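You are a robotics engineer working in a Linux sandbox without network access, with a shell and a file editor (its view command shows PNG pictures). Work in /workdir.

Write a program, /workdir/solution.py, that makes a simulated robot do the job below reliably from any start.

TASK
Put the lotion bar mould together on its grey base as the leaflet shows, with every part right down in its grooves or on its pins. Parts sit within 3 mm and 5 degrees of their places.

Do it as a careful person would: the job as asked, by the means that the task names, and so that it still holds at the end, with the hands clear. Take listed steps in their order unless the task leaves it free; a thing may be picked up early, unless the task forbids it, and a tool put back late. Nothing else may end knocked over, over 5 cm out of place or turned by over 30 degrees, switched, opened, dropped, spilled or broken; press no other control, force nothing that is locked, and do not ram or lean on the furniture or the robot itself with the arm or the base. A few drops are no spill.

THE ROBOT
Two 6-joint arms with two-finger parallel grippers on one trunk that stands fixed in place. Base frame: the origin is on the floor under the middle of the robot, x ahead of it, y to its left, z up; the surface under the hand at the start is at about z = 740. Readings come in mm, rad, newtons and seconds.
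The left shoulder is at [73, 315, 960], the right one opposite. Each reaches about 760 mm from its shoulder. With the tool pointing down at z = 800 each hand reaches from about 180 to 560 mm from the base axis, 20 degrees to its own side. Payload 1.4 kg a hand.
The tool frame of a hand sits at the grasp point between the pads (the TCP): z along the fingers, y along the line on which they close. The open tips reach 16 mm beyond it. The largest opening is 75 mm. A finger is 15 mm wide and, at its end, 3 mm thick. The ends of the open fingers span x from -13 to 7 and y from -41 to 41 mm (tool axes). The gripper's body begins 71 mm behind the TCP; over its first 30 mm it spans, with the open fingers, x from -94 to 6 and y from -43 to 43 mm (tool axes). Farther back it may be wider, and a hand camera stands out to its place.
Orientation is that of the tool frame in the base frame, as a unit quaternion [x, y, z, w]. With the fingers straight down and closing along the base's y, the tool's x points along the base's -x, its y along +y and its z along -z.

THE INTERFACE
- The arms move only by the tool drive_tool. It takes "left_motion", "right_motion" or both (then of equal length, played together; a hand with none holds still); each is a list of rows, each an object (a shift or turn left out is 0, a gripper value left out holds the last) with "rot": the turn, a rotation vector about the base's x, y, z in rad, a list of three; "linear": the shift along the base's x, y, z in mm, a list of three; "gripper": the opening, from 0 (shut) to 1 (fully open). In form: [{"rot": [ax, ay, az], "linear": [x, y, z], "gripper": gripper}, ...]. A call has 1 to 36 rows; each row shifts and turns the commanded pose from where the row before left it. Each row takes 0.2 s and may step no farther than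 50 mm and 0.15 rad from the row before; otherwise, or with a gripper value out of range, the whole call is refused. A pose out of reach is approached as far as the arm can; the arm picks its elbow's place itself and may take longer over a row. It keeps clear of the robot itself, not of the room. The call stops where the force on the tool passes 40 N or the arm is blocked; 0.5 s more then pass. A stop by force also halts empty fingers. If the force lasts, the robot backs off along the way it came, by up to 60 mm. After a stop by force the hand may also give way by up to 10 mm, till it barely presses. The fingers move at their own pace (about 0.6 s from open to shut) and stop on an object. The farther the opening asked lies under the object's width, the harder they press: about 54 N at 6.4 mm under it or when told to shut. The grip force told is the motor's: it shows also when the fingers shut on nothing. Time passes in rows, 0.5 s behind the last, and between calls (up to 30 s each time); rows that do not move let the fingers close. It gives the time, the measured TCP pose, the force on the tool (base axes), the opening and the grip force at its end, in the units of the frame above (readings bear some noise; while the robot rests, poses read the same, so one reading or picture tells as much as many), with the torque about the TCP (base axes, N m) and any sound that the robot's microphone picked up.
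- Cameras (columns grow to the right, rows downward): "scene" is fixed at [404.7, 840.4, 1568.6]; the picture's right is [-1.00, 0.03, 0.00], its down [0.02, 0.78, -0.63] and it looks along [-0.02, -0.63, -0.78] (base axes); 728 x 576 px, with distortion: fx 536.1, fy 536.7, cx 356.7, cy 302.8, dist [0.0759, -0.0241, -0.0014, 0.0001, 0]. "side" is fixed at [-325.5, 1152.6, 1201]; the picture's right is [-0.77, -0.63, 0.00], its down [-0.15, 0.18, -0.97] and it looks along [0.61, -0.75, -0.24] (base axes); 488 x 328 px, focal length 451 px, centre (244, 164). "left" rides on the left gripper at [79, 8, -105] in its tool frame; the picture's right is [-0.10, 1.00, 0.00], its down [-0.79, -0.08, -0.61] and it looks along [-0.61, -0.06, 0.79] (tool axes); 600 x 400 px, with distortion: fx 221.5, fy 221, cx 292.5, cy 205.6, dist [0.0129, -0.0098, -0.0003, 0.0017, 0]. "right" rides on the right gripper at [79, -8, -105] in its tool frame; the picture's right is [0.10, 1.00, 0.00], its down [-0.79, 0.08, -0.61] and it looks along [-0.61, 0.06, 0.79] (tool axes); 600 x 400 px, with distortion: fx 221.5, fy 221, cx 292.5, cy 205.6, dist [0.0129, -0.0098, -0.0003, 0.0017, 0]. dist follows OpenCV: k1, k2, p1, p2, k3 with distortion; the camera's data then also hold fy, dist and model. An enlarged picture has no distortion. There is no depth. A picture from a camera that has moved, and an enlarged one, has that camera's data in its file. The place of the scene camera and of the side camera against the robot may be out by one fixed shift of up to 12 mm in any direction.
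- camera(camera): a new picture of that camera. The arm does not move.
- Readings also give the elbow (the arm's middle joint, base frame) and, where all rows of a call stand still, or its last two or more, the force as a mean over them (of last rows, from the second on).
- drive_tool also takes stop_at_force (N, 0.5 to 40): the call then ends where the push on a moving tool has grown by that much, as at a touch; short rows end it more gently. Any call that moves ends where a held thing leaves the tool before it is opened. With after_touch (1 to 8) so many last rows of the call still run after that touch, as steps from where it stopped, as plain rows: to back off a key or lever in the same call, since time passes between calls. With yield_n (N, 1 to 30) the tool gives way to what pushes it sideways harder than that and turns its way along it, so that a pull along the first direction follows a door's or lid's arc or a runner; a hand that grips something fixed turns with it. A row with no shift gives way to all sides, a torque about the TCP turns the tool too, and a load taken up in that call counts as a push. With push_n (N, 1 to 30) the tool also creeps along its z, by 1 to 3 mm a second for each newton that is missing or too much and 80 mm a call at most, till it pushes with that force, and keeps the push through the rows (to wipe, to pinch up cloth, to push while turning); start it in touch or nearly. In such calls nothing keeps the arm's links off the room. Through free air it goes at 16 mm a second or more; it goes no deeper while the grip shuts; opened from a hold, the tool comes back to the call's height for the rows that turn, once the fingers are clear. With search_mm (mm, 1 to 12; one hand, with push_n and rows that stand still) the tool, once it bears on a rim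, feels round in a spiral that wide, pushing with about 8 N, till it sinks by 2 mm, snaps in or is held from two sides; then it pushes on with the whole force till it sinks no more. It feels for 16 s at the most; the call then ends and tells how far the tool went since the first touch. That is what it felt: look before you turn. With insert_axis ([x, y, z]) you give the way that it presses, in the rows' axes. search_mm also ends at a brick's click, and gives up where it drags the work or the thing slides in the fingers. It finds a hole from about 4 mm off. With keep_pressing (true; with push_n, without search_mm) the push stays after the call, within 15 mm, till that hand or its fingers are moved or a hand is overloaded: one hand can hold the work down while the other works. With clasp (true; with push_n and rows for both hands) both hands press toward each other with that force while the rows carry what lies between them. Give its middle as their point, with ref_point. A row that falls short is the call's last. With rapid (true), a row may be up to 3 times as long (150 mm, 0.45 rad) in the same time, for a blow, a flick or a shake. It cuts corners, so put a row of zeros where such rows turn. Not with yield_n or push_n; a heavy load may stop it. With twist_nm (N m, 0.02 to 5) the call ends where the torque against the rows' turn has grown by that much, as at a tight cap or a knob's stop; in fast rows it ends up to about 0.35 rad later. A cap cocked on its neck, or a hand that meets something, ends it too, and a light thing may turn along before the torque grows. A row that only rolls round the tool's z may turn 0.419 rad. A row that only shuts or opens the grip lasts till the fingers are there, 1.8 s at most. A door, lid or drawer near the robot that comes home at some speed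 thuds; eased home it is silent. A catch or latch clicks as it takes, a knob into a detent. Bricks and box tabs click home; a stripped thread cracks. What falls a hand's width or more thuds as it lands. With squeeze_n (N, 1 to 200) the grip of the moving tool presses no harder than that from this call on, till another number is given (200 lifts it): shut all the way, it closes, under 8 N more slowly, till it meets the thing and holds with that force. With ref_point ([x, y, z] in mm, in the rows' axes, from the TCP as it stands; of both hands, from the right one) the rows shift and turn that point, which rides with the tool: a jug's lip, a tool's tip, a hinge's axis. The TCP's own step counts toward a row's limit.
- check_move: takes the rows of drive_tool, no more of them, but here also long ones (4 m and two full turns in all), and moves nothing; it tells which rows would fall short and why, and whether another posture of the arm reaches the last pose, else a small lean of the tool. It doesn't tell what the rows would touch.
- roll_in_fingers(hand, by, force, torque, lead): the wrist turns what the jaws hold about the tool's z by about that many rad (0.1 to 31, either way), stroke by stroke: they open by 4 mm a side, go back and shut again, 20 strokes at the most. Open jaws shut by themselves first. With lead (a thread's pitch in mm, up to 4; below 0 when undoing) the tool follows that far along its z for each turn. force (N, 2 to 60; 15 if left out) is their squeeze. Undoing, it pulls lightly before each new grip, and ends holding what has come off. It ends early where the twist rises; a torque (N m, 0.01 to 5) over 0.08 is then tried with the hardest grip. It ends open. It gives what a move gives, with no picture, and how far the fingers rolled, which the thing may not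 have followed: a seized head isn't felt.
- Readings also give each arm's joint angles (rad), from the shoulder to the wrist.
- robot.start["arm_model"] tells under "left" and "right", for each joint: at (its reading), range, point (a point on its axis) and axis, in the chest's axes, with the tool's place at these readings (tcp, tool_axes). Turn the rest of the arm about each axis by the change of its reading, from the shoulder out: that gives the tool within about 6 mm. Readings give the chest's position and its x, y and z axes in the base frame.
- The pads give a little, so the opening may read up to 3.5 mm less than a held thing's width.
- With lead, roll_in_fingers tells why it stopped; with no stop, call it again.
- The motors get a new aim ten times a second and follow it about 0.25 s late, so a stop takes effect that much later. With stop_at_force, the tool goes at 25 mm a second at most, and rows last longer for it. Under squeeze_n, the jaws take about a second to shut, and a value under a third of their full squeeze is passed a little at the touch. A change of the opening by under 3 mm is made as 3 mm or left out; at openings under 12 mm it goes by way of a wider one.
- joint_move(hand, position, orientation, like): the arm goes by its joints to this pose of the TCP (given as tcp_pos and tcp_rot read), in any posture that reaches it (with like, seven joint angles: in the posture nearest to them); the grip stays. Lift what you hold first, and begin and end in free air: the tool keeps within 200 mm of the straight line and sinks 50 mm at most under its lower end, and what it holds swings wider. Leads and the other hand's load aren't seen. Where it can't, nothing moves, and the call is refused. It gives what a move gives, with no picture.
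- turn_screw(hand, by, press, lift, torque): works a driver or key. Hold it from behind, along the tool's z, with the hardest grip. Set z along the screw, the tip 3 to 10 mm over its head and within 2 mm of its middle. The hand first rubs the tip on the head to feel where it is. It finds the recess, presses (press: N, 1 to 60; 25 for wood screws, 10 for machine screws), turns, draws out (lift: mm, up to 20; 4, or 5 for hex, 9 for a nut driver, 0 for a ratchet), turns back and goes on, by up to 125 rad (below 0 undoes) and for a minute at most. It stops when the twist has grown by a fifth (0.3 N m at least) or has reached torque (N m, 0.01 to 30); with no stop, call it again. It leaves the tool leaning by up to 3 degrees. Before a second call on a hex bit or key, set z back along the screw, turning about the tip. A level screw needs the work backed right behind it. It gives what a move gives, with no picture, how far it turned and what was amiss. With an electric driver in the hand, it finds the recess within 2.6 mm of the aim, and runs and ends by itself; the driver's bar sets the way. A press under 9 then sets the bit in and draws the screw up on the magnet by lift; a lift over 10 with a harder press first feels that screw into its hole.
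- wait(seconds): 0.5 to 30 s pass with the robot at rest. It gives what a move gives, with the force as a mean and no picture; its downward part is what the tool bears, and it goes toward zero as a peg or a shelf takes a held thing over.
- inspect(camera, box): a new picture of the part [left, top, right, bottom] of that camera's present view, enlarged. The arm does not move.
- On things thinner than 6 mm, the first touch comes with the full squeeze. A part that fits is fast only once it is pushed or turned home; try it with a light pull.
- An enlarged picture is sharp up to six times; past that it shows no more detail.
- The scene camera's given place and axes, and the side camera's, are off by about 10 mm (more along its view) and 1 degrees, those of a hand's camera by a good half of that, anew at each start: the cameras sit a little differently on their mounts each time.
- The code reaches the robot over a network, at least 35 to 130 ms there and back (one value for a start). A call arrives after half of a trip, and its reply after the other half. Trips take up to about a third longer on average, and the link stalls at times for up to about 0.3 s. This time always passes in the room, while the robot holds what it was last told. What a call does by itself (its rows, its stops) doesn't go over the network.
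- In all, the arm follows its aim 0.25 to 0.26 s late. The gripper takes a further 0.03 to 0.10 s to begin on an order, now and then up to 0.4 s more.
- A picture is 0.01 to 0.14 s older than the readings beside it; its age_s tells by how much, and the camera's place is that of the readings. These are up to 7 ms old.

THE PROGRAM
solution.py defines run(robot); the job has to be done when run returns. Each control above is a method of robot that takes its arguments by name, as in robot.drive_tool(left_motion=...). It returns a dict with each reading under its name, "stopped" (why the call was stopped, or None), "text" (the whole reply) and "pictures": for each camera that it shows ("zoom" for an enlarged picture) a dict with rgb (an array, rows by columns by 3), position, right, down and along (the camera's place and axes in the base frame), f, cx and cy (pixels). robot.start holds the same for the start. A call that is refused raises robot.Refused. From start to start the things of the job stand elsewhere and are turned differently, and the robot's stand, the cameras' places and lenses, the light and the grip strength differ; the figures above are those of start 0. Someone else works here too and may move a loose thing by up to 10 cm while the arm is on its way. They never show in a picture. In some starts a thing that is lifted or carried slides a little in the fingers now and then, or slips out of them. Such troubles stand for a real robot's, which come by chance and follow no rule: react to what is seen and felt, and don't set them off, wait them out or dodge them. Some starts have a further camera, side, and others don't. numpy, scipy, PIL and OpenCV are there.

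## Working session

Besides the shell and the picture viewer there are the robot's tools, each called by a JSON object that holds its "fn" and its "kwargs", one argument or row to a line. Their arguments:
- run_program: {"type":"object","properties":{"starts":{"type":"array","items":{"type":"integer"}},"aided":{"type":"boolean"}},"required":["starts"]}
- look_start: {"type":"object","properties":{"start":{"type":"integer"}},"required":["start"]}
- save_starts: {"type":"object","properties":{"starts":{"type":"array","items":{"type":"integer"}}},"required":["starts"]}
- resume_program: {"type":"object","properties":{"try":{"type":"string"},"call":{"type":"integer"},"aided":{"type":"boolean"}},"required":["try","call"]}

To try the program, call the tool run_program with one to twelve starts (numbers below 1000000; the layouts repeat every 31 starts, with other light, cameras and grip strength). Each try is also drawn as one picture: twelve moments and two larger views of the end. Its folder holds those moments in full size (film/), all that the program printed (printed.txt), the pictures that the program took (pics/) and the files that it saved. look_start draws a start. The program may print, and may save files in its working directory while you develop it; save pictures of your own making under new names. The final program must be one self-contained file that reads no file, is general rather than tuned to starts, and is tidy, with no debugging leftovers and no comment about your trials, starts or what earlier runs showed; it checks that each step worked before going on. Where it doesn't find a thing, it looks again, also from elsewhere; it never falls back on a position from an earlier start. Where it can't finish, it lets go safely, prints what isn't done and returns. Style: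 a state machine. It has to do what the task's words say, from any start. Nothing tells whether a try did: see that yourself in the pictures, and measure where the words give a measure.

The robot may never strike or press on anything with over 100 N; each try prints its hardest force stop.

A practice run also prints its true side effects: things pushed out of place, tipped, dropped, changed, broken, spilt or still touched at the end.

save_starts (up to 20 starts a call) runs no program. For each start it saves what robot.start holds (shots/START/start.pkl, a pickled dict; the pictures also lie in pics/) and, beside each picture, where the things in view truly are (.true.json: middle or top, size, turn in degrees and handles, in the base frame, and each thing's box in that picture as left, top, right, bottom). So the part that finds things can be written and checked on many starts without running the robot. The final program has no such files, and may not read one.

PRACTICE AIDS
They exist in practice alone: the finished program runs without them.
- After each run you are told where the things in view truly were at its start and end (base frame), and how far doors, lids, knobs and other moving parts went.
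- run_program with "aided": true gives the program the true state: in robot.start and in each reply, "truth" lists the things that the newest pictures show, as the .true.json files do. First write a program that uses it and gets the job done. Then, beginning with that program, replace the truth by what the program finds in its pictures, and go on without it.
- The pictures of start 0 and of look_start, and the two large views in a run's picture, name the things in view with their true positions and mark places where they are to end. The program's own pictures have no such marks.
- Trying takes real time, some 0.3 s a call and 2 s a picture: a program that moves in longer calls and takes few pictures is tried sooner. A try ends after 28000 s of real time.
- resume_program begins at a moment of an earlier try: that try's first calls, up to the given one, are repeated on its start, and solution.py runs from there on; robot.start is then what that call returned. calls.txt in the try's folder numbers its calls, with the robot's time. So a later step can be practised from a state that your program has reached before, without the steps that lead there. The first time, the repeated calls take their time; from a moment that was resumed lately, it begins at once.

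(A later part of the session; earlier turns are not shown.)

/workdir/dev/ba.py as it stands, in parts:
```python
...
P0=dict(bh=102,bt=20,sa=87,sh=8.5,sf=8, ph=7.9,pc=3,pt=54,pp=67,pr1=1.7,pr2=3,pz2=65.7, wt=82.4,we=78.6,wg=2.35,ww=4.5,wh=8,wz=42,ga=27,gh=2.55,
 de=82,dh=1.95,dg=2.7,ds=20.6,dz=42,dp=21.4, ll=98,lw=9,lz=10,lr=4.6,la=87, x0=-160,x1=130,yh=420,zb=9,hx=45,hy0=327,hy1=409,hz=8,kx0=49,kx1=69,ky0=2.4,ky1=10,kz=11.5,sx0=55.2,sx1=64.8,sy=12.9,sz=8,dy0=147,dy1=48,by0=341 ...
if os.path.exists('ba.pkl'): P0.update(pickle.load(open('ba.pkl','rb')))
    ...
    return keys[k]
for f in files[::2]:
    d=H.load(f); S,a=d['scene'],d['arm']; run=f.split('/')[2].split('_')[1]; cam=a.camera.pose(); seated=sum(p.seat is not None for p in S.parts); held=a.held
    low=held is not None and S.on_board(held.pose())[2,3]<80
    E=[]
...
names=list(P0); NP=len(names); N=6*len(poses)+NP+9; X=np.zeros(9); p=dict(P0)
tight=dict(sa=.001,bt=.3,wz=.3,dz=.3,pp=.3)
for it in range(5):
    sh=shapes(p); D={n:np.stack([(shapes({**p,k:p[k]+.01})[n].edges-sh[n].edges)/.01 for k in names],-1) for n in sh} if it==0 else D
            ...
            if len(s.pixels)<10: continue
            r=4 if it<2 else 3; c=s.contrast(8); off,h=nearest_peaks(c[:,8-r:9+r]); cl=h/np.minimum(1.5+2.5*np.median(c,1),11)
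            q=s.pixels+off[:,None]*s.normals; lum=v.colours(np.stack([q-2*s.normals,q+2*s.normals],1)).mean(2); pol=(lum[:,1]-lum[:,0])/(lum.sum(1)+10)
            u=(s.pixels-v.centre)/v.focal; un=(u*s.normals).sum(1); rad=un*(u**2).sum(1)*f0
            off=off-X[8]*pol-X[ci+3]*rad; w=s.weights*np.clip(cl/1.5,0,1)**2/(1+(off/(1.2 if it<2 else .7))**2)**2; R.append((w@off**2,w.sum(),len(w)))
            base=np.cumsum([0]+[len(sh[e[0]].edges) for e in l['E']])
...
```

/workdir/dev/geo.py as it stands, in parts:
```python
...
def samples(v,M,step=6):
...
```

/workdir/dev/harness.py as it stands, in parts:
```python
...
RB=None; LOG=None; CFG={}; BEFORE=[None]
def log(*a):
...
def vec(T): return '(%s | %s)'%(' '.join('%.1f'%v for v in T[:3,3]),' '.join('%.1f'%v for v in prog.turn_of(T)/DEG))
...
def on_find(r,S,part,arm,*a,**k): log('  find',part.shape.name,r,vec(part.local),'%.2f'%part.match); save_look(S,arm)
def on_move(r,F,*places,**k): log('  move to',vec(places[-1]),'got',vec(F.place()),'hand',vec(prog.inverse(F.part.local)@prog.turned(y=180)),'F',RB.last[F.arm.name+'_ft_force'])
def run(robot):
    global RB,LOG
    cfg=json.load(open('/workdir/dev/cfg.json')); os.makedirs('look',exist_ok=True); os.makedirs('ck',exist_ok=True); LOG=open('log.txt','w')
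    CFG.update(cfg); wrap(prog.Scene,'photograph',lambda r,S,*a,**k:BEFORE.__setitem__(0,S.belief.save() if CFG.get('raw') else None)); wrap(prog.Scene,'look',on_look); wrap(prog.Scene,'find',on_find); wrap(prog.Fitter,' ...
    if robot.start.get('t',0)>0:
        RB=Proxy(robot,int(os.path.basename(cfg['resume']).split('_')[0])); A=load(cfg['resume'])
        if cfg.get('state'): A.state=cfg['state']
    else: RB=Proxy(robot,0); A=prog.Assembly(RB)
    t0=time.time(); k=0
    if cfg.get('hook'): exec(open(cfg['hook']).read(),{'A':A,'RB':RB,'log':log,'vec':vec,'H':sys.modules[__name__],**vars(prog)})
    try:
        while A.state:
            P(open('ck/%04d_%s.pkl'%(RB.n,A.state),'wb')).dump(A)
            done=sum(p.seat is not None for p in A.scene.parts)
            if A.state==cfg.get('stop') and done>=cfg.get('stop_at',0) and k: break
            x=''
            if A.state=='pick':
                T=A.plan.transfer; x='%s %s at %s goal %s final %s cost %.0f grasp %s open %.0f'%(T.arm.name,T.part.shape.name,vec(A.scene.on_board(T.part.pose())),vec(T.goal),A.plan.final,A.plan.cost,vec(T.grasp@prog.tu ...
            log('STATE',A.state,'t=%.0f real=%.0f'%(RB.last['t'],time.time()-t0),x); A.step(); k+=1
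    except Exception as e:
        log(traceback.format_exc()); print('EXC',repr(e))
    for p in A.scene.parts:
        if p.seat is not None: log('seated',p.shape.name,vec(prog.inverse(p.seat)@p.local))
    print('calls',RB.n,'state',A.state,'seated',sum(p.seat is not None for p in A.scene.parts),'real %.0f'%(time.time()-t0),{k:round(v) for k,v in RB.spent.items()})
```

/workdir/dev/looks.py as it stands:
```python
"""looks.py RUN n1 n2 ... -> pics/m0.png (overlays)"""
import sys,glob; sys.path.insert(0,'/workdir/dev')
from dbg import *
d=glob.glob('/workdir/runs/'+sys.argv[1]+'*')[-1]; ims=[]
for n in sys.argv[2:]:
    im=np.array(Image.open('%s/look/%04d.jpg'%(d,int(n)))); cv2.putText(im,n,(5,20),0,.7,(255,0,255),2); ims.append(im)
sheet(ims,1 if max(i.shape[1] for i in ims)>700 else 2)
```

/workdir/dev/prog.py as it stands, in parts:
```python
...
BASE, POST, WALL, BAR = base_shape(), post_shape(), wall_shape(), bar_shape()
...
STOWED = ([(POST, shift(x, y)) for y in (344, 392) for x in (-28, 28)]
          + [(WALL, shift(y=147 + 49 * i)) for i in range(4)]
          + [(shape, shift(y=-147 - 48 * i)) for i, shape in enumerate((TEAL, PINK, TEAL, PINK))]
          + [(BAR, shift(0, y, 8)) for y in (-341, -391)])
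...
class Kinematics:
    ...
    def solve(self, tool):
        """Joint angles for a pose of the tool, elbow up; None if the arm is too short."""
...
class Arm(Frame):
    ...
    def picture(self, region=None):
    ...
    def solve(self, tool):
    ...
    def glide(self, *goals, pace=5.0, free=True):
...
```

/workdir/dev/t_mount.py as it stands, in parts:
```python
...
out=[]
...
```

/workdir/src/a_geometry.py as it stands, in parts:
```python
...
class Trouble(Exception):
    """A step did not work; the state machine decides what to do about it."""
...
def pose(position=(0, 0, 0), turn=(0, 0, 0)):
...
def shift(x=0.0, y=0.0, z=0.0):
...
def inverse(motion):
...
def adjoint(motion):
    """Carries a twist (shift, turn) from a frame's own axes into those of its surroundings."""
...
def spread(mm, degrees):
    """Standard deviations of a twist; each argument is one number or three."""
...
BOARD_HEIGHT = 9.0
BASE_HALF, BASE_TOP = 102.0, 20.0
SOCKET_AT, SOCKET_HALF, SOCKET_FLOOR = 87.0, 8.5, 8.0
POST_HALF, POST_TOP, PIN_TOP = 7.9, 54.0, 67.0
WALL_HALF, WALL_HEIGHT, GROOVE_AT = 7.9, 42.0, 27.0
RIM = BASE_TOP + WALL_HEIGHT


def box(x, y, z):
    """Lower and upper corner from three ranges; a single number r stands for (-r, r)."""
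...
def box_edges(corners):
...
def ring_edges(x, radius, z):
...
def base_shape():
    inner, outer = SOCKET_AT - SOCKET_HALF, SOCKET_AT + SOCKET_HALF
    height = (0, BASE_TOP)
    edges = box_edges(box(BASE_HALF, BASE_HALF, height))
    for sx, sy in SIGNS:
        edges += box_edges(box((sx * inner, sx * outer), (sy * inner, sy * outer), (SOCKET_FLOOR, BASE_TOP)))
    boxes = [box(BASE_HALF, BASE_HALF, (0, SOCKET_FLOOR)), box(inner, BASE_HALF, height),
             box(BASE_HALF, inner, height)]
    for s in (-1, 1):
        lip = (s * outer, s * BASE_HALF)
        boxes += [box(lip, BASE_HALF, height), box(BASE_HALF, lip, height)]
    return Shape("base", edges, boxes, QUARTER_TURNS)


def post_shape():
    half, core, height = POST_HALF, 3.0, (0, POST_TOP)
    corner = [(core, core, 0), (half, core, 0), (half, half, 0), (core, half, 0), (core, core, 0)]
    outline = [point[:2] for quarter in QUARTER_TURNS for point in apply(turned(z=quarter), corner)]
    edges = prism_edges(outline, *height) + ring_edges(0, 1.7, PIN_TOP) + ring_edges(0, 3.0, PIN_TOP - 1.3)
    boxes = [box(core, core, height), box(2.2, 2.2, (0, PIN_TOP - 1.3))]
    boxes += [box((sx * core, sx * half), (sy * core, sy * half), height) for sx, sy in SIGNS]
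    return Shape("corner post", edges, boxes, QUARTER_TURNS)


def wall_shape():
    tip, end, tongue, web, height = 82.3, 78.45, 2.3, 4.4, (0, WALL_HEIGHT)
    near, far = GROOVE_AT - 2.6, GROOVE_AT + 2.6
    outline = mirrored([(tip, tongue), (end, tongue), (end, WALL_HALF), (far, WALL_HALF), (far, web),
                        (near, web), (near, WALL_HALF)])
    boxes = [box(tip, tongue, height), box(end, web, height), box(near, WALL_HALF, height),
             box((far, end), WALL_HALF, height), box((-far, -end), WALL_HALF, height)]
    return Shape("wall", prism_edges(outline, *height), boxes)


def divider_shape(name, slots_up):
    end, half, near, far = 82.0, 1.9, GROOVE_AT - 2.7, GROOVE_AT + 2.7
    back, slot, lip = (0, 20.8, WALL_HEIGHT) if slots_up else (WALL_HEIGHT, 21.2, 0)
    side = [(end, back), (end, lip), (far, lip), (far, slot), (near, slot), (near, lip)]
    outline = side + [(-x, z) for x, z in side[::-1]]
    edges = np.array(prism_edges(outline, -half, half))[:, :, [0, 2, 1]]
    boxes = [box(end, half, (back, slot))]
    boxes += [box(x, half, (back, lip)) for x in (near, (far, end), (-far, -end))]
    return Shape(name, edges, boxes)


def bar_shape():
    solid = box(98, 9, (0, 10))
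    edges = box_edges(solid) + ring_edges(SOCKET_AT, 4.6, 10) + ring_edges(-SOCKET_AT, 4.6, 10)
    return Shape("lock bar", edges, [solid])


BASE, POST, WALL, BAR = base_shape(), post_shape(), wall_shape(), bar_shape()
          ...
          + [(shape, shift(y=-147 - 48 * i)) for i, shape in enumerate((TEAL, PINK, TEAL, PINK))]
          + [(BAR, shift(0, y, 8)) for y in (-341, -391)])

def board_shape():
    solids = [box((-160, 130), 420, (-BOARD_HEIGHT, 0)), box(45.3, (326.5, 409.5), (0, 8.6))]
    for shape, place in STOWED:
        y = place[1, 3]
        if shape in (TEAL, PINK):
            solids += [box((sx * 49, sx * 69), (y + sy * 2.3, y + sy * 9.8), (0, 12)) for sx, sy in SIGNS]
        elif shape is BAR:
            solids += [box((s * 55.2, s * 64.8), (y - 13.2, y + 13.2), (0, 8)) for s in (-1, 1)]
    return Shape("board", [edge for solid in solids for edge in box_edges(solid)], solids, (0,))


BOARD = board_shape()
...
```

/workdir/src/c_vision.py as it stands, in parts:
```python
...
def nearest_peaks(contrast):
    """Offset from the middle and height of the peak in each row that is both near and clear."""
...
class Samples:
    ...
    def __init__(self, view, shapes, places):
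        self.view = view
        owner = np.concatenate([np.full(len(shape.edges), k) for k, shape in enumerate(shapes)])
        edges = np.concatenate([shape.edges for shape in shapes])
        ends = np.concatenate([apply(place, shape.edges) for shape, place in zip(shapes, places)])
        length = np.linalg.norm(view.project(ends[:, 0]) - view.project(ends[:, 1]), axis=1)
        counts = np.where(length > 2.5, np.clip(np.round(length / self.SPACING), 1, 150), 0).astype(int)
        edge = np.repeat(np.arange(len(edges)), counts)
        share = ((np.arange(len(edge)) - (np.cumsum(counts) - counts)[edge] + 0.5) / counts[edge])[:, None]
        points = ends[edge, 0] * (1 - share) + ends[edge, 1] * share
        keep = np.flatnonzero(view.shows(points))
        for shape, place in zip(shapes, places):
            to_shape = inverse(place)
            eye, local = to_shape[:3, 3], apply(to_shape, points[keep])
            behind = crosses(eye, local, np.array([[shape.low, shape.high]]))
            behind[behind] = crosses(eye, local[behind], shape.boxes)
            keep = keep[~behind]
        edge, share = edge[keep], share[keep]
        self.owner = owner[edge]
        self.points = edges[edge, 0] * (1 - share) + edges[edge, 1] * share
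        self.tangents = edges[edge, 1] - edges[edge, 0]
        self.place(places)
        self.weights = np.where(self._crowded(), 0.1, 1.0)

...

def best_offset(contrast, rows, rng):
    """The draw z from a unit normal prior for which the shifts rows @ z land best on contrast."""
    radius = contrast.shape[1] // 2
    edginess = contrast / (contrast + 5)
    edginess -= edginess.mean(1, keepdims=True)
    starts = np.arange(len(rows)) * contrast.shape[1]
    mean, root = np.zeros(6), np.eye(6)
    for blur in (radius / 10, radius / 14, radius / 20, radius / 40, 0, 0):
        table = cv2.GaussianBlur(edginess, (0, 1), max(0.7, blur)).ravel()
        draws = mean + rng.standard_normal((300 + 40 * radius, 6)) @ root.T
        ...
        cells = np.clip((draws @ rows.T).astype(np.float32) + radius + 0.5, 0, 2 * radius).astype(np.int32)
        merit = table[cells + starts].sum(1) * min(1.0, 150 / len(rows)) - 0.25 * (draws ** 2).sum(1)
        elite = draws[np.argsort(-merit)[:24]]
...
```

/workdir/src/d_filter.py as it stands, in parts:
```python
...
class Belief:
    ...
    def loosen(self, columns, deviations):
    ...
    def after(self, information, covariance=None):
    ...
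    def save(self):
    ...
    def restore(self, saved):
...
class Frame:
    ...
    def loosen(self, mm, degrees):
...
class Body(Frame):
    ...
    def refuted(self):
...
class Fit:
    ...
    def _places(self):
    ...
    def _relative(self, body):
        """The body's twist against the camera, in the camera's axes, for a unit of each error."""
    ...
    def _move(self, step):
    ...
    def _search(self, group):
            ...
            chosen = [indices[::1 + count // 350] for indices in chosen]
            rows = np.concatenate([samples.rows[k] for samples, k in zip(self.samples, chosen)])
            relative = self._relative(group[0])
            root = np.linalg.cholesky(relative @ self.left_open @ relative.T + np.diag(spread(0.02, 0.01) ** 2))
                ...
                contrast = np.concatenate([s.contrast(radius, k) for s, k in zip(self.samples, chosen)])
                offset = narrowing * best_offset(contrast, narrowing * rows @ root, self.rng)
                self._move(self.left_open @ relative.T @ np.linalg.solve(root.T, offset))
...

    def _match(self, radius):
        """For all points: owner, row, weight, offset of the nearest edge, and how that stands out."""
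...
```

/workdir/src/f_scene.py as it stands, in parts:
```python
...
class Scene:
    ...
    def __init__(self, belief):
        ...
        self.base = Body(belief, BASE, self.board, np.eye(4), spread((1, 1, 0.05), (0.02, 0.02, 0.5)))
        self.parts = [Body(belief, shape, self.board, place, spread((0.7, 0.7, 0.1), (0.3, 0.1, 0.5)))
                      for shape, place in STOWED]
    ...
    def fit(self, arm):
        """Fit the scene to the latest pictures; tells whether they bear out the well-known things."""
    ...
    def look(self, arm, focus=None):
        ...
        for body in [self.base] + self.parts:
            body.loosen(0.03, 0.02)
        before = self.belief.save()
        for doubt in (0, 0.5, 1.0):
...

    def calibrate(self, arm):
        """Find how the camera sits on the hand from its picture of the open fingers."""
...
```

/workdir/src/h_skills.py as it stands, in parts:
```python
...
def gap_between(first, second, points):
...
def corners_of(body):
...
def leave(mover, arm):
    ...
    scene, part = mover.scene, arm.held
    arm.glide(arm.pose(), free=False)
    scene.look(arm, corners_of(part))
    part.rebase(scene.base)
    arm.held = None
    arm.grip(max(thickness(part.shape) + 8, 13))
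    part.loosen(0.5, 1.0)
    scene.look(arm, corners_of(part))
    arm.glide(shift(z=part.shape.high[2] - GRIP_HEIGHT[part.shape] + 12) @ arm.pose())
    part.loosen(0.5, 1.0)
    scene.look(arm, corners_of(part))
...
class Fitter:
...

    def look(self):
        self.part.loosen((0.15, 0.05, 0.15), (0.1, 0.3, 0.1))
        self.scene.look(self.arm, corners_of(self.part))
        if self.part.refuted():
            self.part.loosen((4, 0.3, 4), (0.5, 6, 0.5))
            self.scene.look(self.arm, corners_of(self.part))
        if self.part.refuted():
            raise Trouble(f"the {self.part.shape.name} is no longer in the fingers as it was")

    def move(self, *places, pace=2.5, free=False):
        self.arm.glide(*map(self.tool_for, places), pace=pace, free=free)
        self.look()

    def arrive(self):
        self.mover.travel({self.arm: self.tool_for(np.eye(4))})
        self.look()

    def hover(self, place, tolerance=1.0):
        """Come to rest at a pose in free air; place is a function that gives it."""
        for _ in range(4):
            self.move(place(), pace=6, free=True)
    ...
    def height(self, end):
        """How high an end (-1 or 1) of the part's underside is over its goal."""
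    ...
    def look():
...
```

View /workdir/pics/m0.png

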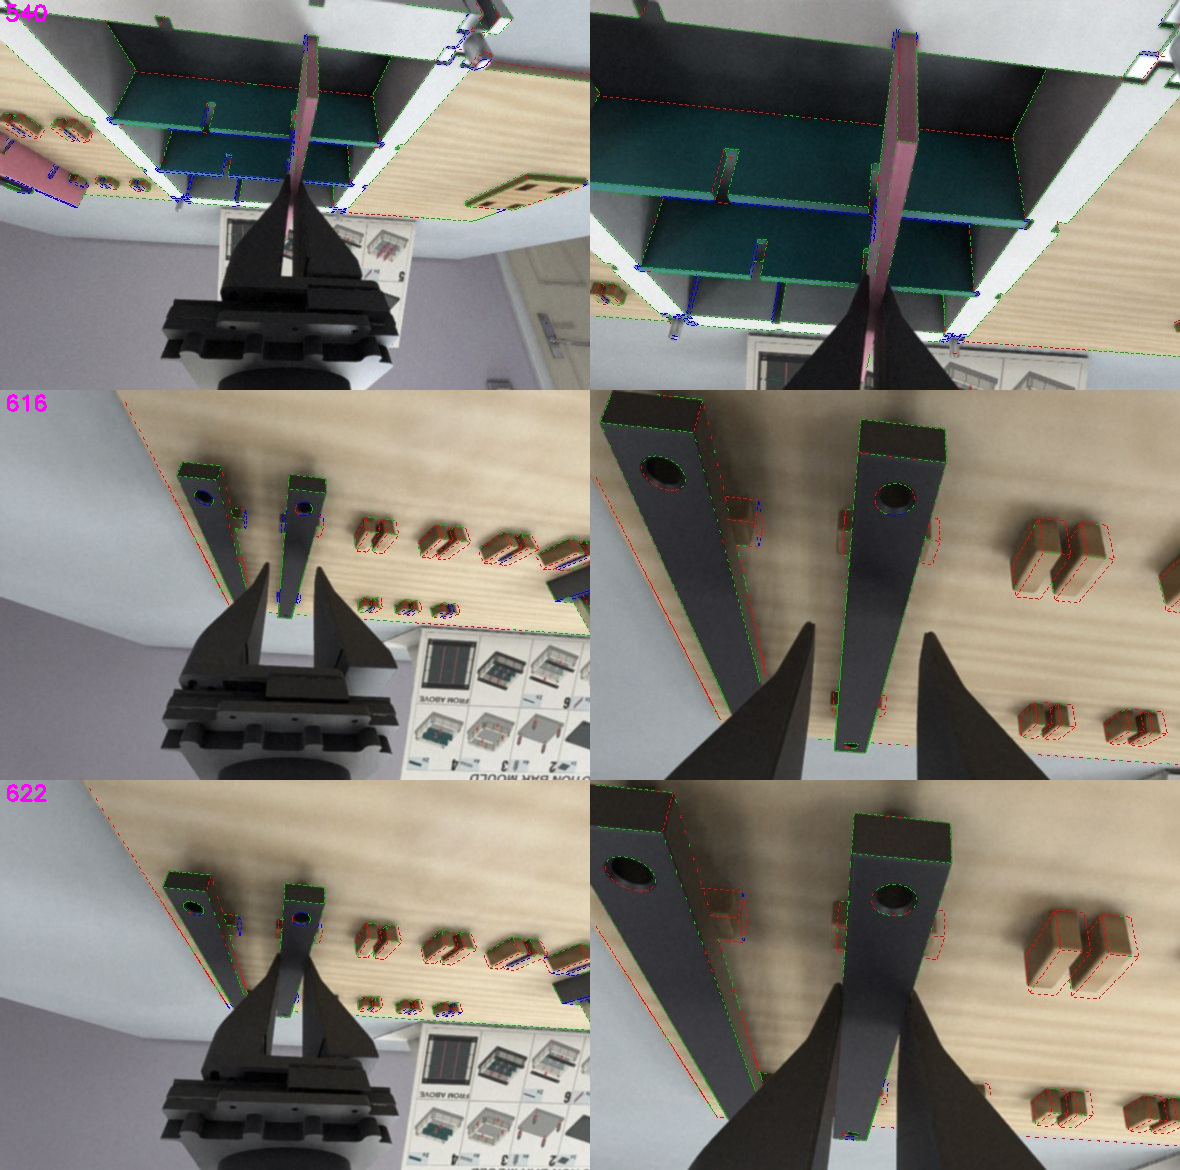

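```bash
cd /workdir/dev; sed -i 's/for f in files\[::2\]:/for f in files[::2]+[f for f in files[1::2] if "018" in f]:/; s/tight=dict(sa=.001,bt=.3,wz=.3,dz=.3,pp=.3)/tight=dict(sa=.001,bt=.2,wz=.2,dz=.05,pp=.3,la=.01,ll=.1,de=.1)/' ba.py
python3 - <<'E'
s=open('ba.py').read()
s=s.replace("    low=held is not None","    for b,(_,q) in zip(S.parts,STOWED):\n        if b.parent is S.board and b.shape is BAR and 0: b.local=q.copy()\n    low=held is not None")
s=s.replace("hx=45,hy0=327,hy1=409,hz=8","hx=45.3,hy0=326.5,hy1=409.5,hz=8.6").replace("range(5):","range(9):").replace("r=4 if it<2 else 3","r=7 if it<2 else 4 if it<5 else 3").replace("(1.2 if it<2 else .7)","(3 if it<2 else 1.2 if it<5 else .7)")
open('ba.py','w').write(s)
E
python3 ba.py 015 016 018 | tail -6 | cut -c1-900
```

```text
8 rms 0.219 w 0.472 [ 0.   -0.   -0.   -0.   -0.    0.    0.   -0.   -0.27]
bh 101.95 bt 19.70 sa 87.00 sh 8.61 sf 8.05 ph 7.89 pc 3.07 pt 53.78 pp 66.96 pr1 1.77 pr2 3.13 pz2 65.60 wt 82.23 we 78.34 wg 2.26 ww 4.37 wh 7.88 wz 41.52 ga 27.00 gh 2.65 de 81.86 dh 1.79 dg 2.66 ds 20.47 dz 41.99 dp 21.64 ll 97.92 lw 8.87 lz 9.44 lr 4.64 la 87.00 x0 -159.70 x1 129.02 yh 419.12 zb 2.75 hx 46.00 hy0 326.22 hy1 409.39 hz 8.75 kx0 51.05 kx1 68.74 ky0 2.50 ky1 9.74 kz 11.65 sx0 55.37 sx1 62.83 sy 12.32 sz 9.06 dy0 147.23 dy1 47.85 by0 341.14 by1 390.95
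2 [-28.9 343.9   0.4] 3 [ 27.1 344.1   0.6] 4 [-28.1 391.8   0.1] 5 [ 28.1 392.    2. ] 6 [ -0.1 147.    0.3] 7 [ -0.1 196.    0.3] 8 [ -0.1 245.    0.4] 9 [ -0.2 293.9   0.4] 10 [   0.1 -147.4   -0.1] 11 [  -0.1 -195.1   -0.1] 12 [  -0.3 -243.1    0.5] 13 [  -0.4 -290.7    0.5] 14 [  -0.3 -340.5    8.8] 15 [  -0.3 -390.4    8.8] 
4 base [-116.2    0.1    0.2] [(2, [86.9, -87.2, 8.1]), (3, [-88.5, 86.9, 8.2]), (4, [-88.8, -89.5, 7.5]), (5, [86.8, 87.4, 8.1]), (6, [87.0, 2.5, 21.8])]
8 base [-114.4    0.5   -5.5] [(2, [85.7, -87.9, 9.3]), (3, [-87.8, 86.5, 9.5]), (4, [-86.7, -88.2, 9.1]), (5, [86.4, 87.2, 9.1]), (6, [85.8, -0.2, 22.8]), (7, [-0.5, 87.4, 23.1]), (8, [-88.4, 0.6, 22.1]), (9, [-0.9, -88.3, 21.8]), (10, [26.8, -5.0, 23.9])]
10 base [-117.5   -0.2    0.1] [(2, [86.6, -88.3, 8.0]), (3, [-85.0, 87.8, 5.6]), (4, [-87.4, -86.5, 6.0]), (5, [90.6, 87.2, 7.4]), (6, [88.7, 0.7, 20.1]), (7, [3.0, 87.8, 18.6]), (8, [-85.8, 1.6, 18.4]), (9, [1.0, -87.2, 19.7]), (10, [29.9, 0.9, 19.0]), (12, [-24.7, 1.3, 18.6]), (11, [3.2, 28.0, 20.1])]
```

```bash
cd /workdir; python3 - <<'E'
p='src/a_geometry.py'; s=open(p).read()
def rep(a,b):
    global s
    assert a in s,a
    s=s.replace(a,b)
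rep("SOCKET_AT, SOCKET_HALF, SOCKET_FLOOR = 87.0, 8.5, 8.0","SOCKET_AT, SOCKET_HALF, SOCKET_FLOOR = 87.0, 8.6, 8.0")
rep("RIM = BASE_TOP + WALL_HEIGHT\n","RIM = BASE_TOP + WALL_HEIGHT\nBEVEL = 0.22  # rounded edges show this far inside the faces\n")
rep("    height = (0, BASE_TOP)\n","    height = (BEVEL, BASE_TOP - BEVEL)\n")
rep("(SOCKET_FLOOR, BASE_TOP)))","(SOCKET_FLOOR, height[1])))")
rep("POST_HALF, 3.0, (0, POST_TOP)","POST_HALF, 3.07, (BEVEL, POST_TOP - BEVEL)")
rep("ring_edges(0, 1.7, PIN_TOP) + ring_edges(0, 3.0, PIN_TOP - 1.3)","ring_edges(0, 1.75, PIN_TOP) + ring_edges(0, 3.1, PIN_TOP - 1.4)")
rep("(0, PIN_TOP - 1.3))]","(BEVEL, PIN_TOP - 1.4))]")
rep("82.3, 78.45, 2.3, 4.4, (0, WALL_HEIGHT)","82.25, 78.35, 2.27, 4.37, (BEVEL, WALL_HEIGHT - BEVEL)")
rep("GROOVE_AT - 2.6, GROOVE_AT + 2.6","GROOVE_AT - 2.65, GROOVE_AT + 2.65")
rep("82.0, 1.9, GROOVE_AT","81.85, 1.8, GROOVE_AT")
rep("(0, 20.8, WALL_HEIGHT) if slots_up else (WALL_HEIGHT, 21.2, 0)","(BEVEL, 20.45, WALL_HEIGHT - BEVEL) if slots_up else (WALL_HEIGHT - BEVEL, 21.55, BEVEL)")
rep('''    solid = box(98, 9, (0, 10))
    edges = box_edges(solid) + ring_edges(SOCKET_AT, 4.6, 10) + ring_edges(-SOCKET_AT, 4.6, 10)''','''    solid = box(97.9, 8.87, (BEVEL, 10 - BEVEL))
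    edges = box_edges(solid) + ring_edges(SOCKET_AT, 4.6, 10 - BEVEL) + ring_edges(-SOCKET_AT, 4.6, 10 - BEVEL)''')
rep("shift(0, y, 8)","shift(0, y, 8.4)")
rep("box((-160, 130), 420, (-BOARD_HEIGHT, 0)), box(45.3, (326.5, 409.5), (0, 8.6))","box((-159.7, 129.3), 419.3, (-BOARD_HEIGHT, 0)), box(45.7, (326.3, 409.6), (0, 8.75))")
rep("box((sx * 49, sx * 69), (y + sy * 2.3, y + sy * 9.8), (0, 12))","box((sx * 50.8, sx * 68.8), (y + sy * 2.5, y + sy * 9.8), (0, 11.75))")
rep("box((s * 55.2, s * 64.8), (y - 13.2, y + 13.2), (0, 8))","box((s * 55.3, s * 64.5), (y - 12.7, y + 12.7), (0, 8.4))")
open(p,'w').write(s)

p='src/c_vision.py'; s=open(p).read()
rep("np.clip(np.round(length / self.SPACING), 1, 150)","np.clip(np.ceil(length / self.SPACING), 1, 150)")
rep('''def best_offset(contrast, rows, rng):''','''def crosswise(normals):
    """Which edges run across the way that most of them run in the picture."""
    main = np.linalg.eigh(normals.T @ normals)[1][:, 1]
    return abs(normals @ main) < 0.6


def best_offset(contrast, rows, weights, rng):''')
rep('''    edginess -= edginess.mean(1, keepdims=True)
''','''    edginess = (edginess - edginess.mean(1, keepdims=True)) * weights[:, None] * min(1.0, 150 / weights.sum())
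''')
rep("table[cells + starts].sum(1) * min(1.0, 150 / len(rows)) - ","table[cells + starts].sum(1) - ")
open(p,'w').write(s)

p='src/d_filter.py'; s=open(p).read()
rep('''            rows = np.concatenate([samples.rows[k] for samples, k in zip(self.samples, chosen)])
''','''            rows, normals = (np.concatenate([getattr(samples, name)[k] for samples, k in zip(self.samples, chosen)])
                             for name in ("rows", "normals"))
            across = crosswise(normals)
            weights = np.where(across, np.clip(0.5 * len(rows) / (across.sum() + 1), 1, 4), 1)
''')
rep("narrowing * rows @ root, self.rng)","narrowing * rows @ root, weights, self.rng)")
i=s.index("    def _match(self")
s=s[:i]+'''    def _all(self, name):
        return np.concatenate([getattr(samples, name) for samples in self.samples])

    def _match(self, radius):
        """For all points: the offset of the nearest edge, and how that edge stands out."""
        contrast = np.concatenate([samples.contrast(8) for samples in self.samples])
        offsets, heights = nearest_peaks(contrast[:, 8 - radius:9 + radius])
        return offsets, heights / np.minimum(1.5 + 2.5 * np.median(contrast, 1), 11)

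    @staticmethod
    def _model_noise(shape, sight):
        """The covariance of what no number of edge points averages out: a body's pose, and its size."""
        distance = np.linalg.norm(sight) / 100
        noise = np.diag(np.r_[spread(0.06 * distance, 0.05), np.full(3, 0.1)] ** 2) * (16 if shape is BOARD else 1)
        noise[:3, :3] += np.outer(sight, sight) * (0.001 * distance) ** 2
        return noise

    def _polish(self, radius, trusted):
        offsets, clearness = self._match(radius)
        weights = self._all("weights") * np.clip(clearness / 1.5, 0, 1) ** 2 / (1 + (4 * offsets / radius) ** 2) ** 2
        owner, rows, points = self._all("owner"), self._all("rows"), self._all("points")
        information, pull = np.zeros_like(self.belief.covariance), np.zeros_like(self.moved)
        for index, (body, place) in enumerate(zip(self.bodies, self._places())):
            own, shape = owner == index, body.shape
            if body in trusted and own.sum() >= 8:
                local = rows[own] @ adjoint(place)
                effects = np.c_[local, local[:, :3] * (points[own] - shape.middle) / (shape.high - shape.middle)]
                weighted = effects.T * weights[own] / self.PIXEL_NOISE ** 2
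                noise = self._model_noise(shape, points[own].mean(0) - inverse(place)[:3, 3])
                weighted = np.linalg.solve(np.eye(9) + weighted @ effects @ noise, weighted)[:6]
                relative = adjoint(inverse(place)) @ self._relative(body)
                information += relative.T @ (weighted @ local) @ relative
                pull += relative.T @ (weighted @ offsets[own])
        self._move(self.belief.after(information) @ (pull + information @ self.moved) - self.moved)
        return information

    def _grade(self):
        """Long edges also match a part that has slid along itself, so the others are judged apart."""
        offsets, clearness = self._match(3)
        borne_out = (abs(offsets) < 1.2) & (clearness > 1)
        owner, weights, normals = self._all("owner"), self._all("weights"), self._all("normals")
        for index, body in enumerate(self.bodies):
            own = owner == index
            across = np.sqrt(weights[own]) * crosswise(normals[own])
            body.shown = weights[own].sum()
            body.match = min(weights[own] @ borne_out[own] / max(body.shown, 1e-9),
                             (across @ borne_out[own] + 2) / (across.sum() + 2) + 0.1)
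'''
open(p,'w').write(s)

p='src/f_scene.py'; s=open(p).read()
rep('''            body.loosen(0.03, 0.02)
''','''            body.loosen((0.05, 0.05, 0.01), (0.01, 0.01, 0.03))
''')
rep('''    def calibrate(self, arm):''','''    def jostle(self):
        """Allow for the play of the mould when something has touched it."""
        self.base.loosen((0.25, 0.25, 0.02), (0.02, 0.02, 0.1))
        for part in self.parts:
            if part.seat is not None:
                part.loosen((0.2, 0.2, 0.05), (0.3, 0.3, 0.4) if part.shape is POST else (0.25, 0.03, 0.08))

    def calibrate(self, arm):''')
rep("spread((0.7, 0.7, 0.1), (0.3, 0.1, 0.5))","spread((0.7, 0.7, 0.2), (0.3, 0.1, 0.5))")
open(p,'w').write(s)

p='src/h_skills.py'; s=open(p).read()
i=s.index("    def look(self):\n        self.part.loosen"); j=s.index("    def arrive(")
s=s[:i]+'''    def look(self):
        """Look at the part in the fingers, and follow it if it has slid there."""
        scene, part = self.scene, self.part
        part.loosen((0.06, 0.03, 0.06), (0.05, 0.1, 0.05))
        scene.look(self.arm, corners_of(part))
        held, place, match = scene.belief.save(), part.local, part.match
        part.loosen((4, 0.2, 4), (0.4, 5, 0.4))
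        if not (scene.fit(self.arm) and part.match > match + 0.08 and gap_between(place, part.local, part.shape.corners) > 1.5):
            scene.belief.restore(held)
            part.match = match
        if part.refuted():
            raise Trouble(f"the {part.shape.name} is no longer in the fingers as it was")

    def move(self, *places, pace=2.5, free=False):
        self.arm.glide(*map(self.tool_for, places), pace=pace, free=free)
        if not free:
            self.scene.jostle()
        self.look()

'''+s[j:]
rep('''    arm.glide(arm.pose(), free=False)
''','''    arm.glide(arm.pose(), free=False)
    scene.jostle()
''')
rep('''    part.loosen(0.5, 1.0)
    scene.look(arm, corners_of(part))
    arm.glide''','''    part.loosen(0.5, 1.0)
    scene.jostle()
    scene.look(arm, corners_of(part))
    arm.glide''')
open(p,'w').write(s)
p='dev/harness.py'; s=open(p).read()
s=s.replace("'F',RB.last[F.arm.name+'_ft_force'])","'m%.2f/%d'%(F.part.match,F.part.shown),'Fz',RB.last[F.arm.name+'_ft_force'][2])")
s=s.replace("    for p in A.scene.parts:\n        if p.seat is not None: log('seated',p.shape.name,vec(prog.inverse(p.seat)@p.local))","    log('seated',' '.join(p.shape.name[0]+'%.1f'%(prog.inverse(p.seat)@p.local)[2,3] for p in A.scene.parts if p.seat is not None))")
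open(p,'w').write(s)
E
python3 dev/build.py; cd dev; python3 t_seq.py 2>&1 | cut -c1-330 | tail -22; python3 t_mount.py | tail -4
```

```text
4 [504.24  76.45 744.82] -0.6191830842145682 t 0.09466510159628731 big [0.81 1.71 0.9 ] small [0.14 0.53 0.14]
    [ 1.2   0.05  0.05 -1.18  1.64  0.62] [-7.83  0.94  2.65]
    [-0.41  0.47  0.29  0.02  0.23  0.39] [-3.49  0.07 -4.58]
   parts off [[0.0, 0.5, 0.0, 0.3, -0.2, 0.3, 0.2, 0.3, -0.0, 0.0, 0.0, -0.1, -0.1, -0.1], [0.7, 0.8, 0.7, 0.8, -0.3, 0.1, 0.6, 0.8, -0.4, -0.3, -0.3, -0.3, -0.3, -0.3], [-0.0, -0.4, -0.3, -0.3, 0.4, 0.3, 0.2, 0.2, 0.1, -0.2, 0.0, 0.1, -0.2, -0.1]]
10 [499.53  33.21 746.49] 0.36341104995989704 t 0.100643768602488 big [0.76 1.68 0.96] small [0.14 0.48 0.13]
    [-0.46  0.4   0.1   0.71  0.07  0.32] [  0.49   5.6  -10.55]
    [ 0.36  0.09 -0.    0.23  0.34  1.57] [-7.46 -6.84  0.99]
   parts off [[0.1, 0.5, 0.1, 0.3, -0.2, 0.0, 0.1, 0.1, 0.1, 0.0, 0.0, -0.1, -0.1, -0.1], [0.5, 1.0, 0.4, 0.2, -0.0, 0.0, 0.4, 0.3, -0.0, -0.1, -0.2, -0.4, -0.4, -0.5], [0.0, -0.1, -0.2, -0.2, 0.2, 0.2, 0.1, 0.0, 0.1, 0.1, 0.0, 0.2, -0.3, -0.3]]
15 [443.77 132.12 747.73] 0.19435383208373253 t 0.09863670991391552 big [1.17 1.83 1.25] small [0.16 0.49 0.11]
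    [-0.35  0.06  0.19  1.85 -0.27 -0.49] [-6.33 -6.75  8.44]
    [ 0.72  0.86 -0.76  1.85  1.51 -0.37] [ 9.24 -2.44 -6.49]
   parts off [[0.0, 0.3, -0.2, 0.2, -0.2, 0.3, 0.2, -0.1, -0.0, -0.1, -0.0, -0.1, -0.2, -0.2], [0.6, 0.6, 0.4, 0.6, -0.1, 0.2, 0.5, 0.2, -0.1, -0.2, -0.3, -0.3, -0.4, -0.5], [0.0, -0.5, -0.0, -0.2, 0.3, 0.1, 0.1, 0.1, 0.1, -0.1, 0.0, 0.1, -0.2, -0.2]]
base 141 [0.43 0.51 0.74 0.88] false 0 [0. 0. 0.]
board 144 [0.46 0.55 0.67 0.76] false 0 [0. 0. 0.]
teal divider 167 [0.63 0.72 0.84 0.92] false 29 [0.12 0.38 0.47]
pink divider 140 [0.56 0.6  0.72 0.81] false 21 [0.14 0.57 0.77]
lock bar 105 [0.33 0.66 0.85 0.94] false 17 [0.18 0.56 0.77]
corner post 52 [0.52 0.61 0.7  0.74] false 2 [0.17 0.18 0.18]
wall 292 [0.47 0.67 0.74 0.82] false 56 [0.16 0.47 0.85]
15 left 1.0 77 [-6.37 -6.58  8.79] [-0.12  0.39 -0.09] [0.7  0.44 0.38 0.22 0.27 0.14] 0.04
15 right 0.98 64 [ 8.8  -2.84 -5.93] [-0.12  0.28  0.18] [0.79 0.61 0.5  0.25 0.27 0.17] 0.04
[0.85 0.85 0.85 0.94 0.94 0.95 0.95 0.96 0.96 0.96 0.97 0.97 0.97 0.97 0.97 0.98 0.98 0.98 0.98 0.98 0.99 0.99 0.99 0.99 0.99 0.99 0.99 0.99 0.99 0.99 0.99 0.99 0.99 0.99 0.99 0.99 1.   1.   1.
 1.   1.   1.   1.   1.   1.   1.   1.   1.   1.   1.   1.   1.   1.   1.   1.   1.   1.   1.   1.   1.   1.   1.  ]
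```

```bash
cd /workdir; cat > dev/hook2.py <<'E'
for p,(sh,q) in zip(A.scene.parts,STOWED):
    if sh is BAR: p.put(A.scene.board,q,(0.7,0.7,0.2),(0.3,0.1,0.5))
for k in range(4): A.scene.jostle()
E
echo '{"resume":"/workdir/runs/018_start4/ck/0610_choose.pkl","raw":1,"hook":"/workdir/dev/hook2.py"}' > dev/cfg.json
```

```text
(no output)
```

{"fn": "resume_program", "kwargs": {
  "try": "018_start4",
  "call": 610
}}

```text
start 4: the program ran to its end; ended at 758 s after 125 calls; force stops 0; side effects: mould bar1 is still touched; picture: runs/019_start4/film.png
truly, at the start (base frame, mm): corner post middle [474.0, 472.0, 782.0], turned -90.0 degrees; corner post middle [474.0, 424.0, 782.0], turned -90.0 degrees; corner post middle [530.0, 472.0, 782.0], turned -90.0 degrees; corner post middle [530.0, 424.0, 782.0], turned -90.0 degrees; mould wall middle [502.0, 374.0, 770.0], turned 0.0 degrees; mould wall middle [502.0, 325.0, 770.0], turned 0.0 degrees; mould wall middle [502.0, 276.0, 770.0], turned 0.0 degrees; mould wall middle [502.0, 227.0, 770.0], turned 0.0 degrees; teal divider middle [502.0, -67.0, 770.0], turned 0.0 degrees; teal divider middle [502.0, -163.0, 770.0], turned 0.0 degrees; pink divider middle [502.0, -115.0, 770.0], turned 0.0 degrees; pink divider middle [502.0, -211.0, 770.0], turned 0.0 degrees; lock bar middle [502.0, -261.0, 762.0], turned 0.0 degrees; lock bar middle [502.0, -311.0, 762.0], turned 0.0 degrees
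truly, at the end (base frame, mm): corner post middle [299.0, -6.0, 791.0], turned -90.0 degrees; corner post middle [474.0, -6.0, 790.0], turned -90.0 degrees; corner post middle [473.0, 168.0, 790.0], turned -90.0 degrees; corner post middle [298.0, 168.0, 791.0], turned -90.0 degrees; mould wall middle [387.0, -6.0, 790.0], turned 0.0 degrees; mould wall middle [299.0, 81.0, 790.0], turned -90.0 degrees; mould wall middle [386.0, 168.0, 790.0], turned 0.0 degrees; mould wall middle [473.0, 82.0, 790.0], turned -90.0 degrees; teal divider middle [414.0, 81.0, 790.0], turned 90.0 degrees; teal divider middle [360.0, 81.0, 790.0], turned 90.0 degrees; pink divider middle [386.0, 109.0, 790.0], turned 0.0 degrees; pink divider middle [387.0, 54.0, 790.0], turned 0.0 degrees; lock bar middle [473.0, 82.0, 816.0], turned 90.0 degrees; lock bar middle [299.0, 82.0, 816.0], turned 90.0 degrees; mould base middle [386.0, 81.0, 759.0], turned -90.0 degrees; mould kit board middle [487.0, 80.0, 750.0], turned -90.0 degrees
EXC Trouble('the lock bar does not go right down')
calls 735 state fit seated 13 real 531 {'drive_tool': 460, 'inspect': 56}
```

```bash
cd /workdir; python3 dev/brief.py 019 | cut -c1-140; grep -A40 'STATE push_back' runs/019*/log.txt | grep look | sed 's/look \(.\).*tip/\1/' | cut -c1-130
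```

```text
== /workdir/runs/019_start4
[610] STATE pick t=592 real=0 right lock bar at (0 -341.0 8.4 | 0 0 0) goal (87.0 0 62.0 | 0 0 90.0) final True cost 14 grasp (-46.2 0 18.4 
[635] move to (-0.6 -0.4 21.1 | 0 -3.0 0.1) got (2.9 1.6 21.3 | 0 -3.0 0.7) hand (-45.6 0.1 17.7 | 0 -29.2 -0.1) m0.78/144 Fz -1.0
[638] move to (-0.5 -0.4 21.1 | 0 -3.0 0) got (0.7 -1.7 21.3 | -0.1 -2.9 0.1) hand (-45.6 0.1 17.6 | -0.1 -29.2 -0.1) m0.84/175 Fz -1.4
[641] move to (-0.5 -0.4 11.6 | 0 -3.0 0) got (-0.9 0.1 8.9 | -0.1 -2.9 0.1) hand (-45.6 0.2 17.6 | -0.1 -29.2 -0.2) m0.76/174 Fz -0.5
[644] move to (0 -0.3 11.2 | 0 -3.5 0) got (0 -0.4 9.8 | 0.1 -3.5 0.1) hand (-45.6 0.2 17.6 | -0.1 -29.3 -0.2) m0.78/173 Fz -1.0
[647] move to (0.3 -0.4 6.5 | 0 -0.3 0.1) got (-1.0 -1.4 4.8 | 0.1 -0.6 0) hand (-45.6 0.2 17.6 | -0.2 -29.3 -0.2) m0.76/175 Fz -0.8
[650] move to (0 0 -3.0 | 0 0 0) got (-0.8 -1.3 1.8 | -0.1 -0.2 -0.2) hand (-45.6 0.1 17.6 | -0.2 -29.3 -0.2) m0.81/168 Fz 4.3
[653] move to (0 0 -3.2 | 0 0 0) got (0.2 -0.5 1.7 | -0.6 0 0) hand (-45.6 0.1 17.6 | -0.2 -29.3 -0.2) m0.79/165 Fz 1.7
[662] STATE pick t=640 real=82 right lock bar at (0.1 -390.8 8.5 | 0.2 -0.1 0.2) goal (-87.0 0 62.0 | 0 0 90.0) final True cost 1 grasp (-15
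[681] move to (-0.6 0.3 21.1 | 0 -3.0 -0.1) got (0.1 1.9 18.4 | -0.1 -2.6 0.1) hand (-16.5 0.2 18.1 | 0 -11.5 -0.1) m0.94/134 Fz 0.3
[684] move to (-0.3 0.5 21.1 | 0 -3.0 -0.2) got (-0.3 0.6 20.0 | -0.2 -2.8 -0.2) hand (-16.5 0.2 18.0 | 0.1 -11.5 -0.1) m0.91/199 Fz -0.6
[687] move to (-0.2 0.5 11.6 | 0 -3.0 -0.2) got (0.1 -0.3 12.6 | 0 -3.1 -0.3) hand (-16.5 0.2 18.0 | 0.1 -11.4 -0.1) m0.93/167 Fz 1.2
[690] move to (-0.1 0.4 11.2 | 0 -3.5 -0.1) got (0.1 0.2 11.0 | 0 -3.3 -0.1) hand (-16.5 0.2 17.9 | 0.1 -11.4 -0.1) m0.92/162 Fz -2.2
[693] move to (0.1 0.3 6.5 | 0 -0.3 -0.1) got (-0.6 -1.0 6.6 | 0 -0.6 -0.1) hand (-16.5 0.1 17.9 | 0.4 -11.4 -0.1) m0.92/207 Fz -0.4
[696] move to (0 0 -3.0 | 0 0 0) got (-0.4 -1.0 2.6 | -0.1 -0.2 -0.2) hand (-16.5 0.1 17.9 | 0.4 -11.5 -0.1) m0.89/197 Fz 2.3
[699] move to (0 0 -2.4 | 0 0 0) got (0.8 0.1 3.0 | -0.4 -0.2 0.1) hand (-16.6 0.1 17.9 | 0.4 -11.6 -0.1) m0.88/192 Fz 1.4
[702] move to (0 0 -2.0 | 0 0 0) got (0 -0.2 2.6 | -0.2 -0.1 0.2) hand (-16.6 0.1 17.9 | 0.5 -11.6 -0.1) m0.85/203 Fz 2.0
[705] move to (0 0 -2.4 | 0 0 0) got (0.9 0 2.8 | -0.6 -0.1 0.1) hand (-16.6 0.1 17.9 | 0.5 -11.7 -0.1) m0.88/194 Fz 2.1
[708] move to (0 0 -2.2 | 0 0 0) got (0.8 -0.9 2.8 | -0.1 -0.3 0) hand (-16.6 0.1 17.9 | 0.5 -11.8 -0.1) m0.90/192 Fz 2.2
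[711] move to (0 0 -2.2 | 0 0 0) got (0.2 -0.2 2.6 | 0 0 0.1) hand (-16.6 0.1 17.9 | 0.5 -11.8 -0.2) m0.86/198 Fz 1.9
[714] move to (0 0 -2.4 | 0 0 0) got (0 0.7 2.6 | -0.7 -0.1 0.1) hand (-16.6 0.1 17.9 | 0.5 -11.8 -0.2) m0.81/201 Fz 1.2
[717] move to (0 0 -2.4 | 0 0 0) got (0.1 -0.7 2.7 | -0.1 -0.2 -0.1) hand (-16.6 0.1 17.9 | 0.5 -11.9 -0.2) m0.81/199 Fz 1.3
[720] move to (0 0 -2.3 | 0 0 0) got (0.7 -0.7 2.7 | -0.2 -0.2 -0.2) hand (-16.6 0.1 17.9 | 0.5 -11.9 -0.2) m0.90/199 Fz 1.4
[723] move to (0 0 -2.3 | 0 0 0) got (0.7 -1.0 2.8 | -0.3 -0.2 -0.1) hand (-16.6 0.1 17.8 | 0.5 -12.0 -0.2) m0.91/198 Fz 1.3
[726] move to (0 0 -2.2 | 0 0 0) got (1.1 -0.8 2.8 | -0.1 -0.3 0.1) hand (-16.7 0.1 17.8 | 0.5 -12.0 -0.2) m0.93/201 Fz 2.0
[729] move to (0 0 -2.2 | 0 0 0) got (0 0.5 2.5 | -0.6 -0.3 0) hand (-16.7 0.1 17.8 | 0.5 -12.1 -0.2) m0.76/187 Fz 2.2
[732] move to (0 0 -2.5 | 0 0 0) got (0.3 -1.3 2.6 | 0.2 -0.3 -0.1) hand (-16.7 0.1 17.8 | 0.5 -12.1 -0.2) m0.88/195 Fz 1.5
[735] move to (0 0 -2.4 | 0 0 0) got (1.4 0.1 2.8 | -0.7 -0.2 0.1) hand (-16.7 0.1 17.8 | 0.5 -12.2 -0.2) m0.89/200 Fz 1.7
[735] Traceback (most recent call last):
  File "/workdir/dev/harness.py", line 67, in run
  log('STATE',A.state,'t=%.0f real=%.0f'%(RB.last['t'],time.time()-t0),x); A.step(); k+=1
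  File "/workdir/dev/prog.py", line 1501, in step
  self.state = getattr(self, self.state)()
  File "/workdir/dev/prog.py", line 1578, in fit
  fitter.fit_between(self.seated(POST if shape in (WALL, BAR) else WALL))
  File "/workdir/dev/prog.py", line 1418, in fit_between
  return self.push_home()
  File "/workdir/dev/prog.py", line 1368, in push_home
  raise Trouble(f"the {self.part.shape.name} does not go right down")
prog.Trouble: the lock bar does not go right down

[735] seated c0.4 c0.7 c0.9 c0.3 w0.4 w0.2 w0.6 w0.4 t0.5 p0.6 t0.4 p0.8 l0.3
```

```bash
cd /workdir; python3 dev/brief.py 019 650 700 -l | grep look | cut -c1-200; python3 dev/looks.py 019 653 659 702
```

```text
[650] look r  be0.62/132 bd0.66/162 ct0.87/49 ct0.86/14 wl0.95/91 wl0.87/77 wl0.95/298 tr0.86/136 pr0.88/19 tr0.62/71 pr0.38/139 lr0.81/174 tip [ 88.1 -40.1  66.5] w17.0
[653] look r  be0.68/136 bd0.60/164 ct0.91/44 ct0.76/13 wl0.82/90 wl0.82/79 wl0.96/303 tr0.83/136 pr0.89/20 tr0.68/74 pr0.38/141 lr0.79/168 tip [ 87.3 -39.1  66.5] w17.0
[656] look r  be0.59/135 bd0.70/165 ct0.92/48 ct0.54/15 wl0.77/91 wl0.77/77 wl0.95/303 tr0.87/138 pr0.81/20 tr0.50/76 pr0.43/141 lr0.79/165 tip [ 87.5 -39.2  66.4] w17.0
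[659] look r  be0.68/143 bd0.60/161 ct0.92/42 ct0.81/11 wl0.77/87 wl0.87/79 wl0.94/296 tr0.88/132 pr0.88/20 tr0.45/76 pr0.40/133 lr0.73/238 tip [ 87.3 -38.8  66.5] w26.0
[662] look r  be0.55/164 bd0.64/179 ct0.91/40 ct0.55/20 wl0.95/98 wl0.72/100 wl0.96/318 tr0.89/142 pr0.92/60 tr0.41/105 pr0.65/156 lr0.93/315 tip [ 89.3 -37.6  85.1] w26.0
[665] look r  be0.49/37 bd0.79/824 ct0.83/11 lr0.97/217 tip [  98.8 -387.2  104.2] w32.0
[668] look r  bd0.78/786 lr0.95/268 tip [  99.  -391.9 30.7] w32.0
[671] look r  bd0.76/725 lr0.96/240 tip [  98.1 -392.8 13.4] w32.0
[674] look r  bd0.80/734 lr0.96/163 tip [  98.1 -393.2 12.6] w16.8
[678] look r  be0.47/13 bd0.98/65 wl0.55/53 wl0.67/144 wl0.99/166 tr0.42/185 pr0.25/138 tr0.73/208 pr0.53/194 lr0.98/168 lr0.89/169 tip [-82.9 -18.7  98.9] w16.8
[681] look r  bd0.98/61 ct0.76/15 wl0.43/52 wl0.63/110 wl0.99/137 tr0.38/174 pr0.39/120 tr0.60/224 pr0.33/234 lr0.99/144 lr0.94/134 tip [-89.1 -15.1  81.7] w16.8
[684] look r  bd1.00/62 ct0.60/13 wl0.37/47 wl0.60/112 wl0.99/137 tr0.38/176 pr0.42/113 tr0.72/219 pr0.33/225 lr0.97/147 lr0.91/164 tip [-87.8 -15.5  83.2] w16.8
[687] look r  bd0.95/60 ct0.60/11 wl0.43/46 wl0.64/106 wl0.99/152 tr0.39/168 pr0.48/133 tr0.90/223 pr0.33/232 lr0.99/145 lr0.93/165 tip [-86.9 -15.1  75.7] w16.8
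[690] look r  bd1.00/60 ct0.60/12 wl0.35/47 wl0.63/107 wl0.99/150 tr0.42/166 pr0.50/132 tr0.90/224 pr0.33/232 lr1.00/145 lr0.92/164 tip [-87.4 -15.1  74. ] w16.8
[693] look r  bd0.93/58 wl0.45/48 wl0.66/103 wl0.99/165 tr0.33/168 pr0.50/125 tr0.91/226 pr0.33/233 lr0.99/144 lr0.92/209 tip [-86.2 -15.7  70.3] w16.8
[696] look r  bd0.91/58 ct0.93/40 wl0.33/52 wl0.70/80 wl0.99/172 tr0.37/161 pr0.42/121 tr0.89/227 pr0.33/234 lr0.99/144 lr0.89/198 tip [-86.3 -15.5  66.4] w16.8
[699] look r  bd1.00/57 ct0.49/35 wl0.40/58 wl0.74/103 wl0.99/155 tr0.29/157 pr0.55/123 tr0.86/232 pr0.33/235 lr0.99/145 lr0.88/193 tip [-87.3 -14.3  66.8] w16.8
```

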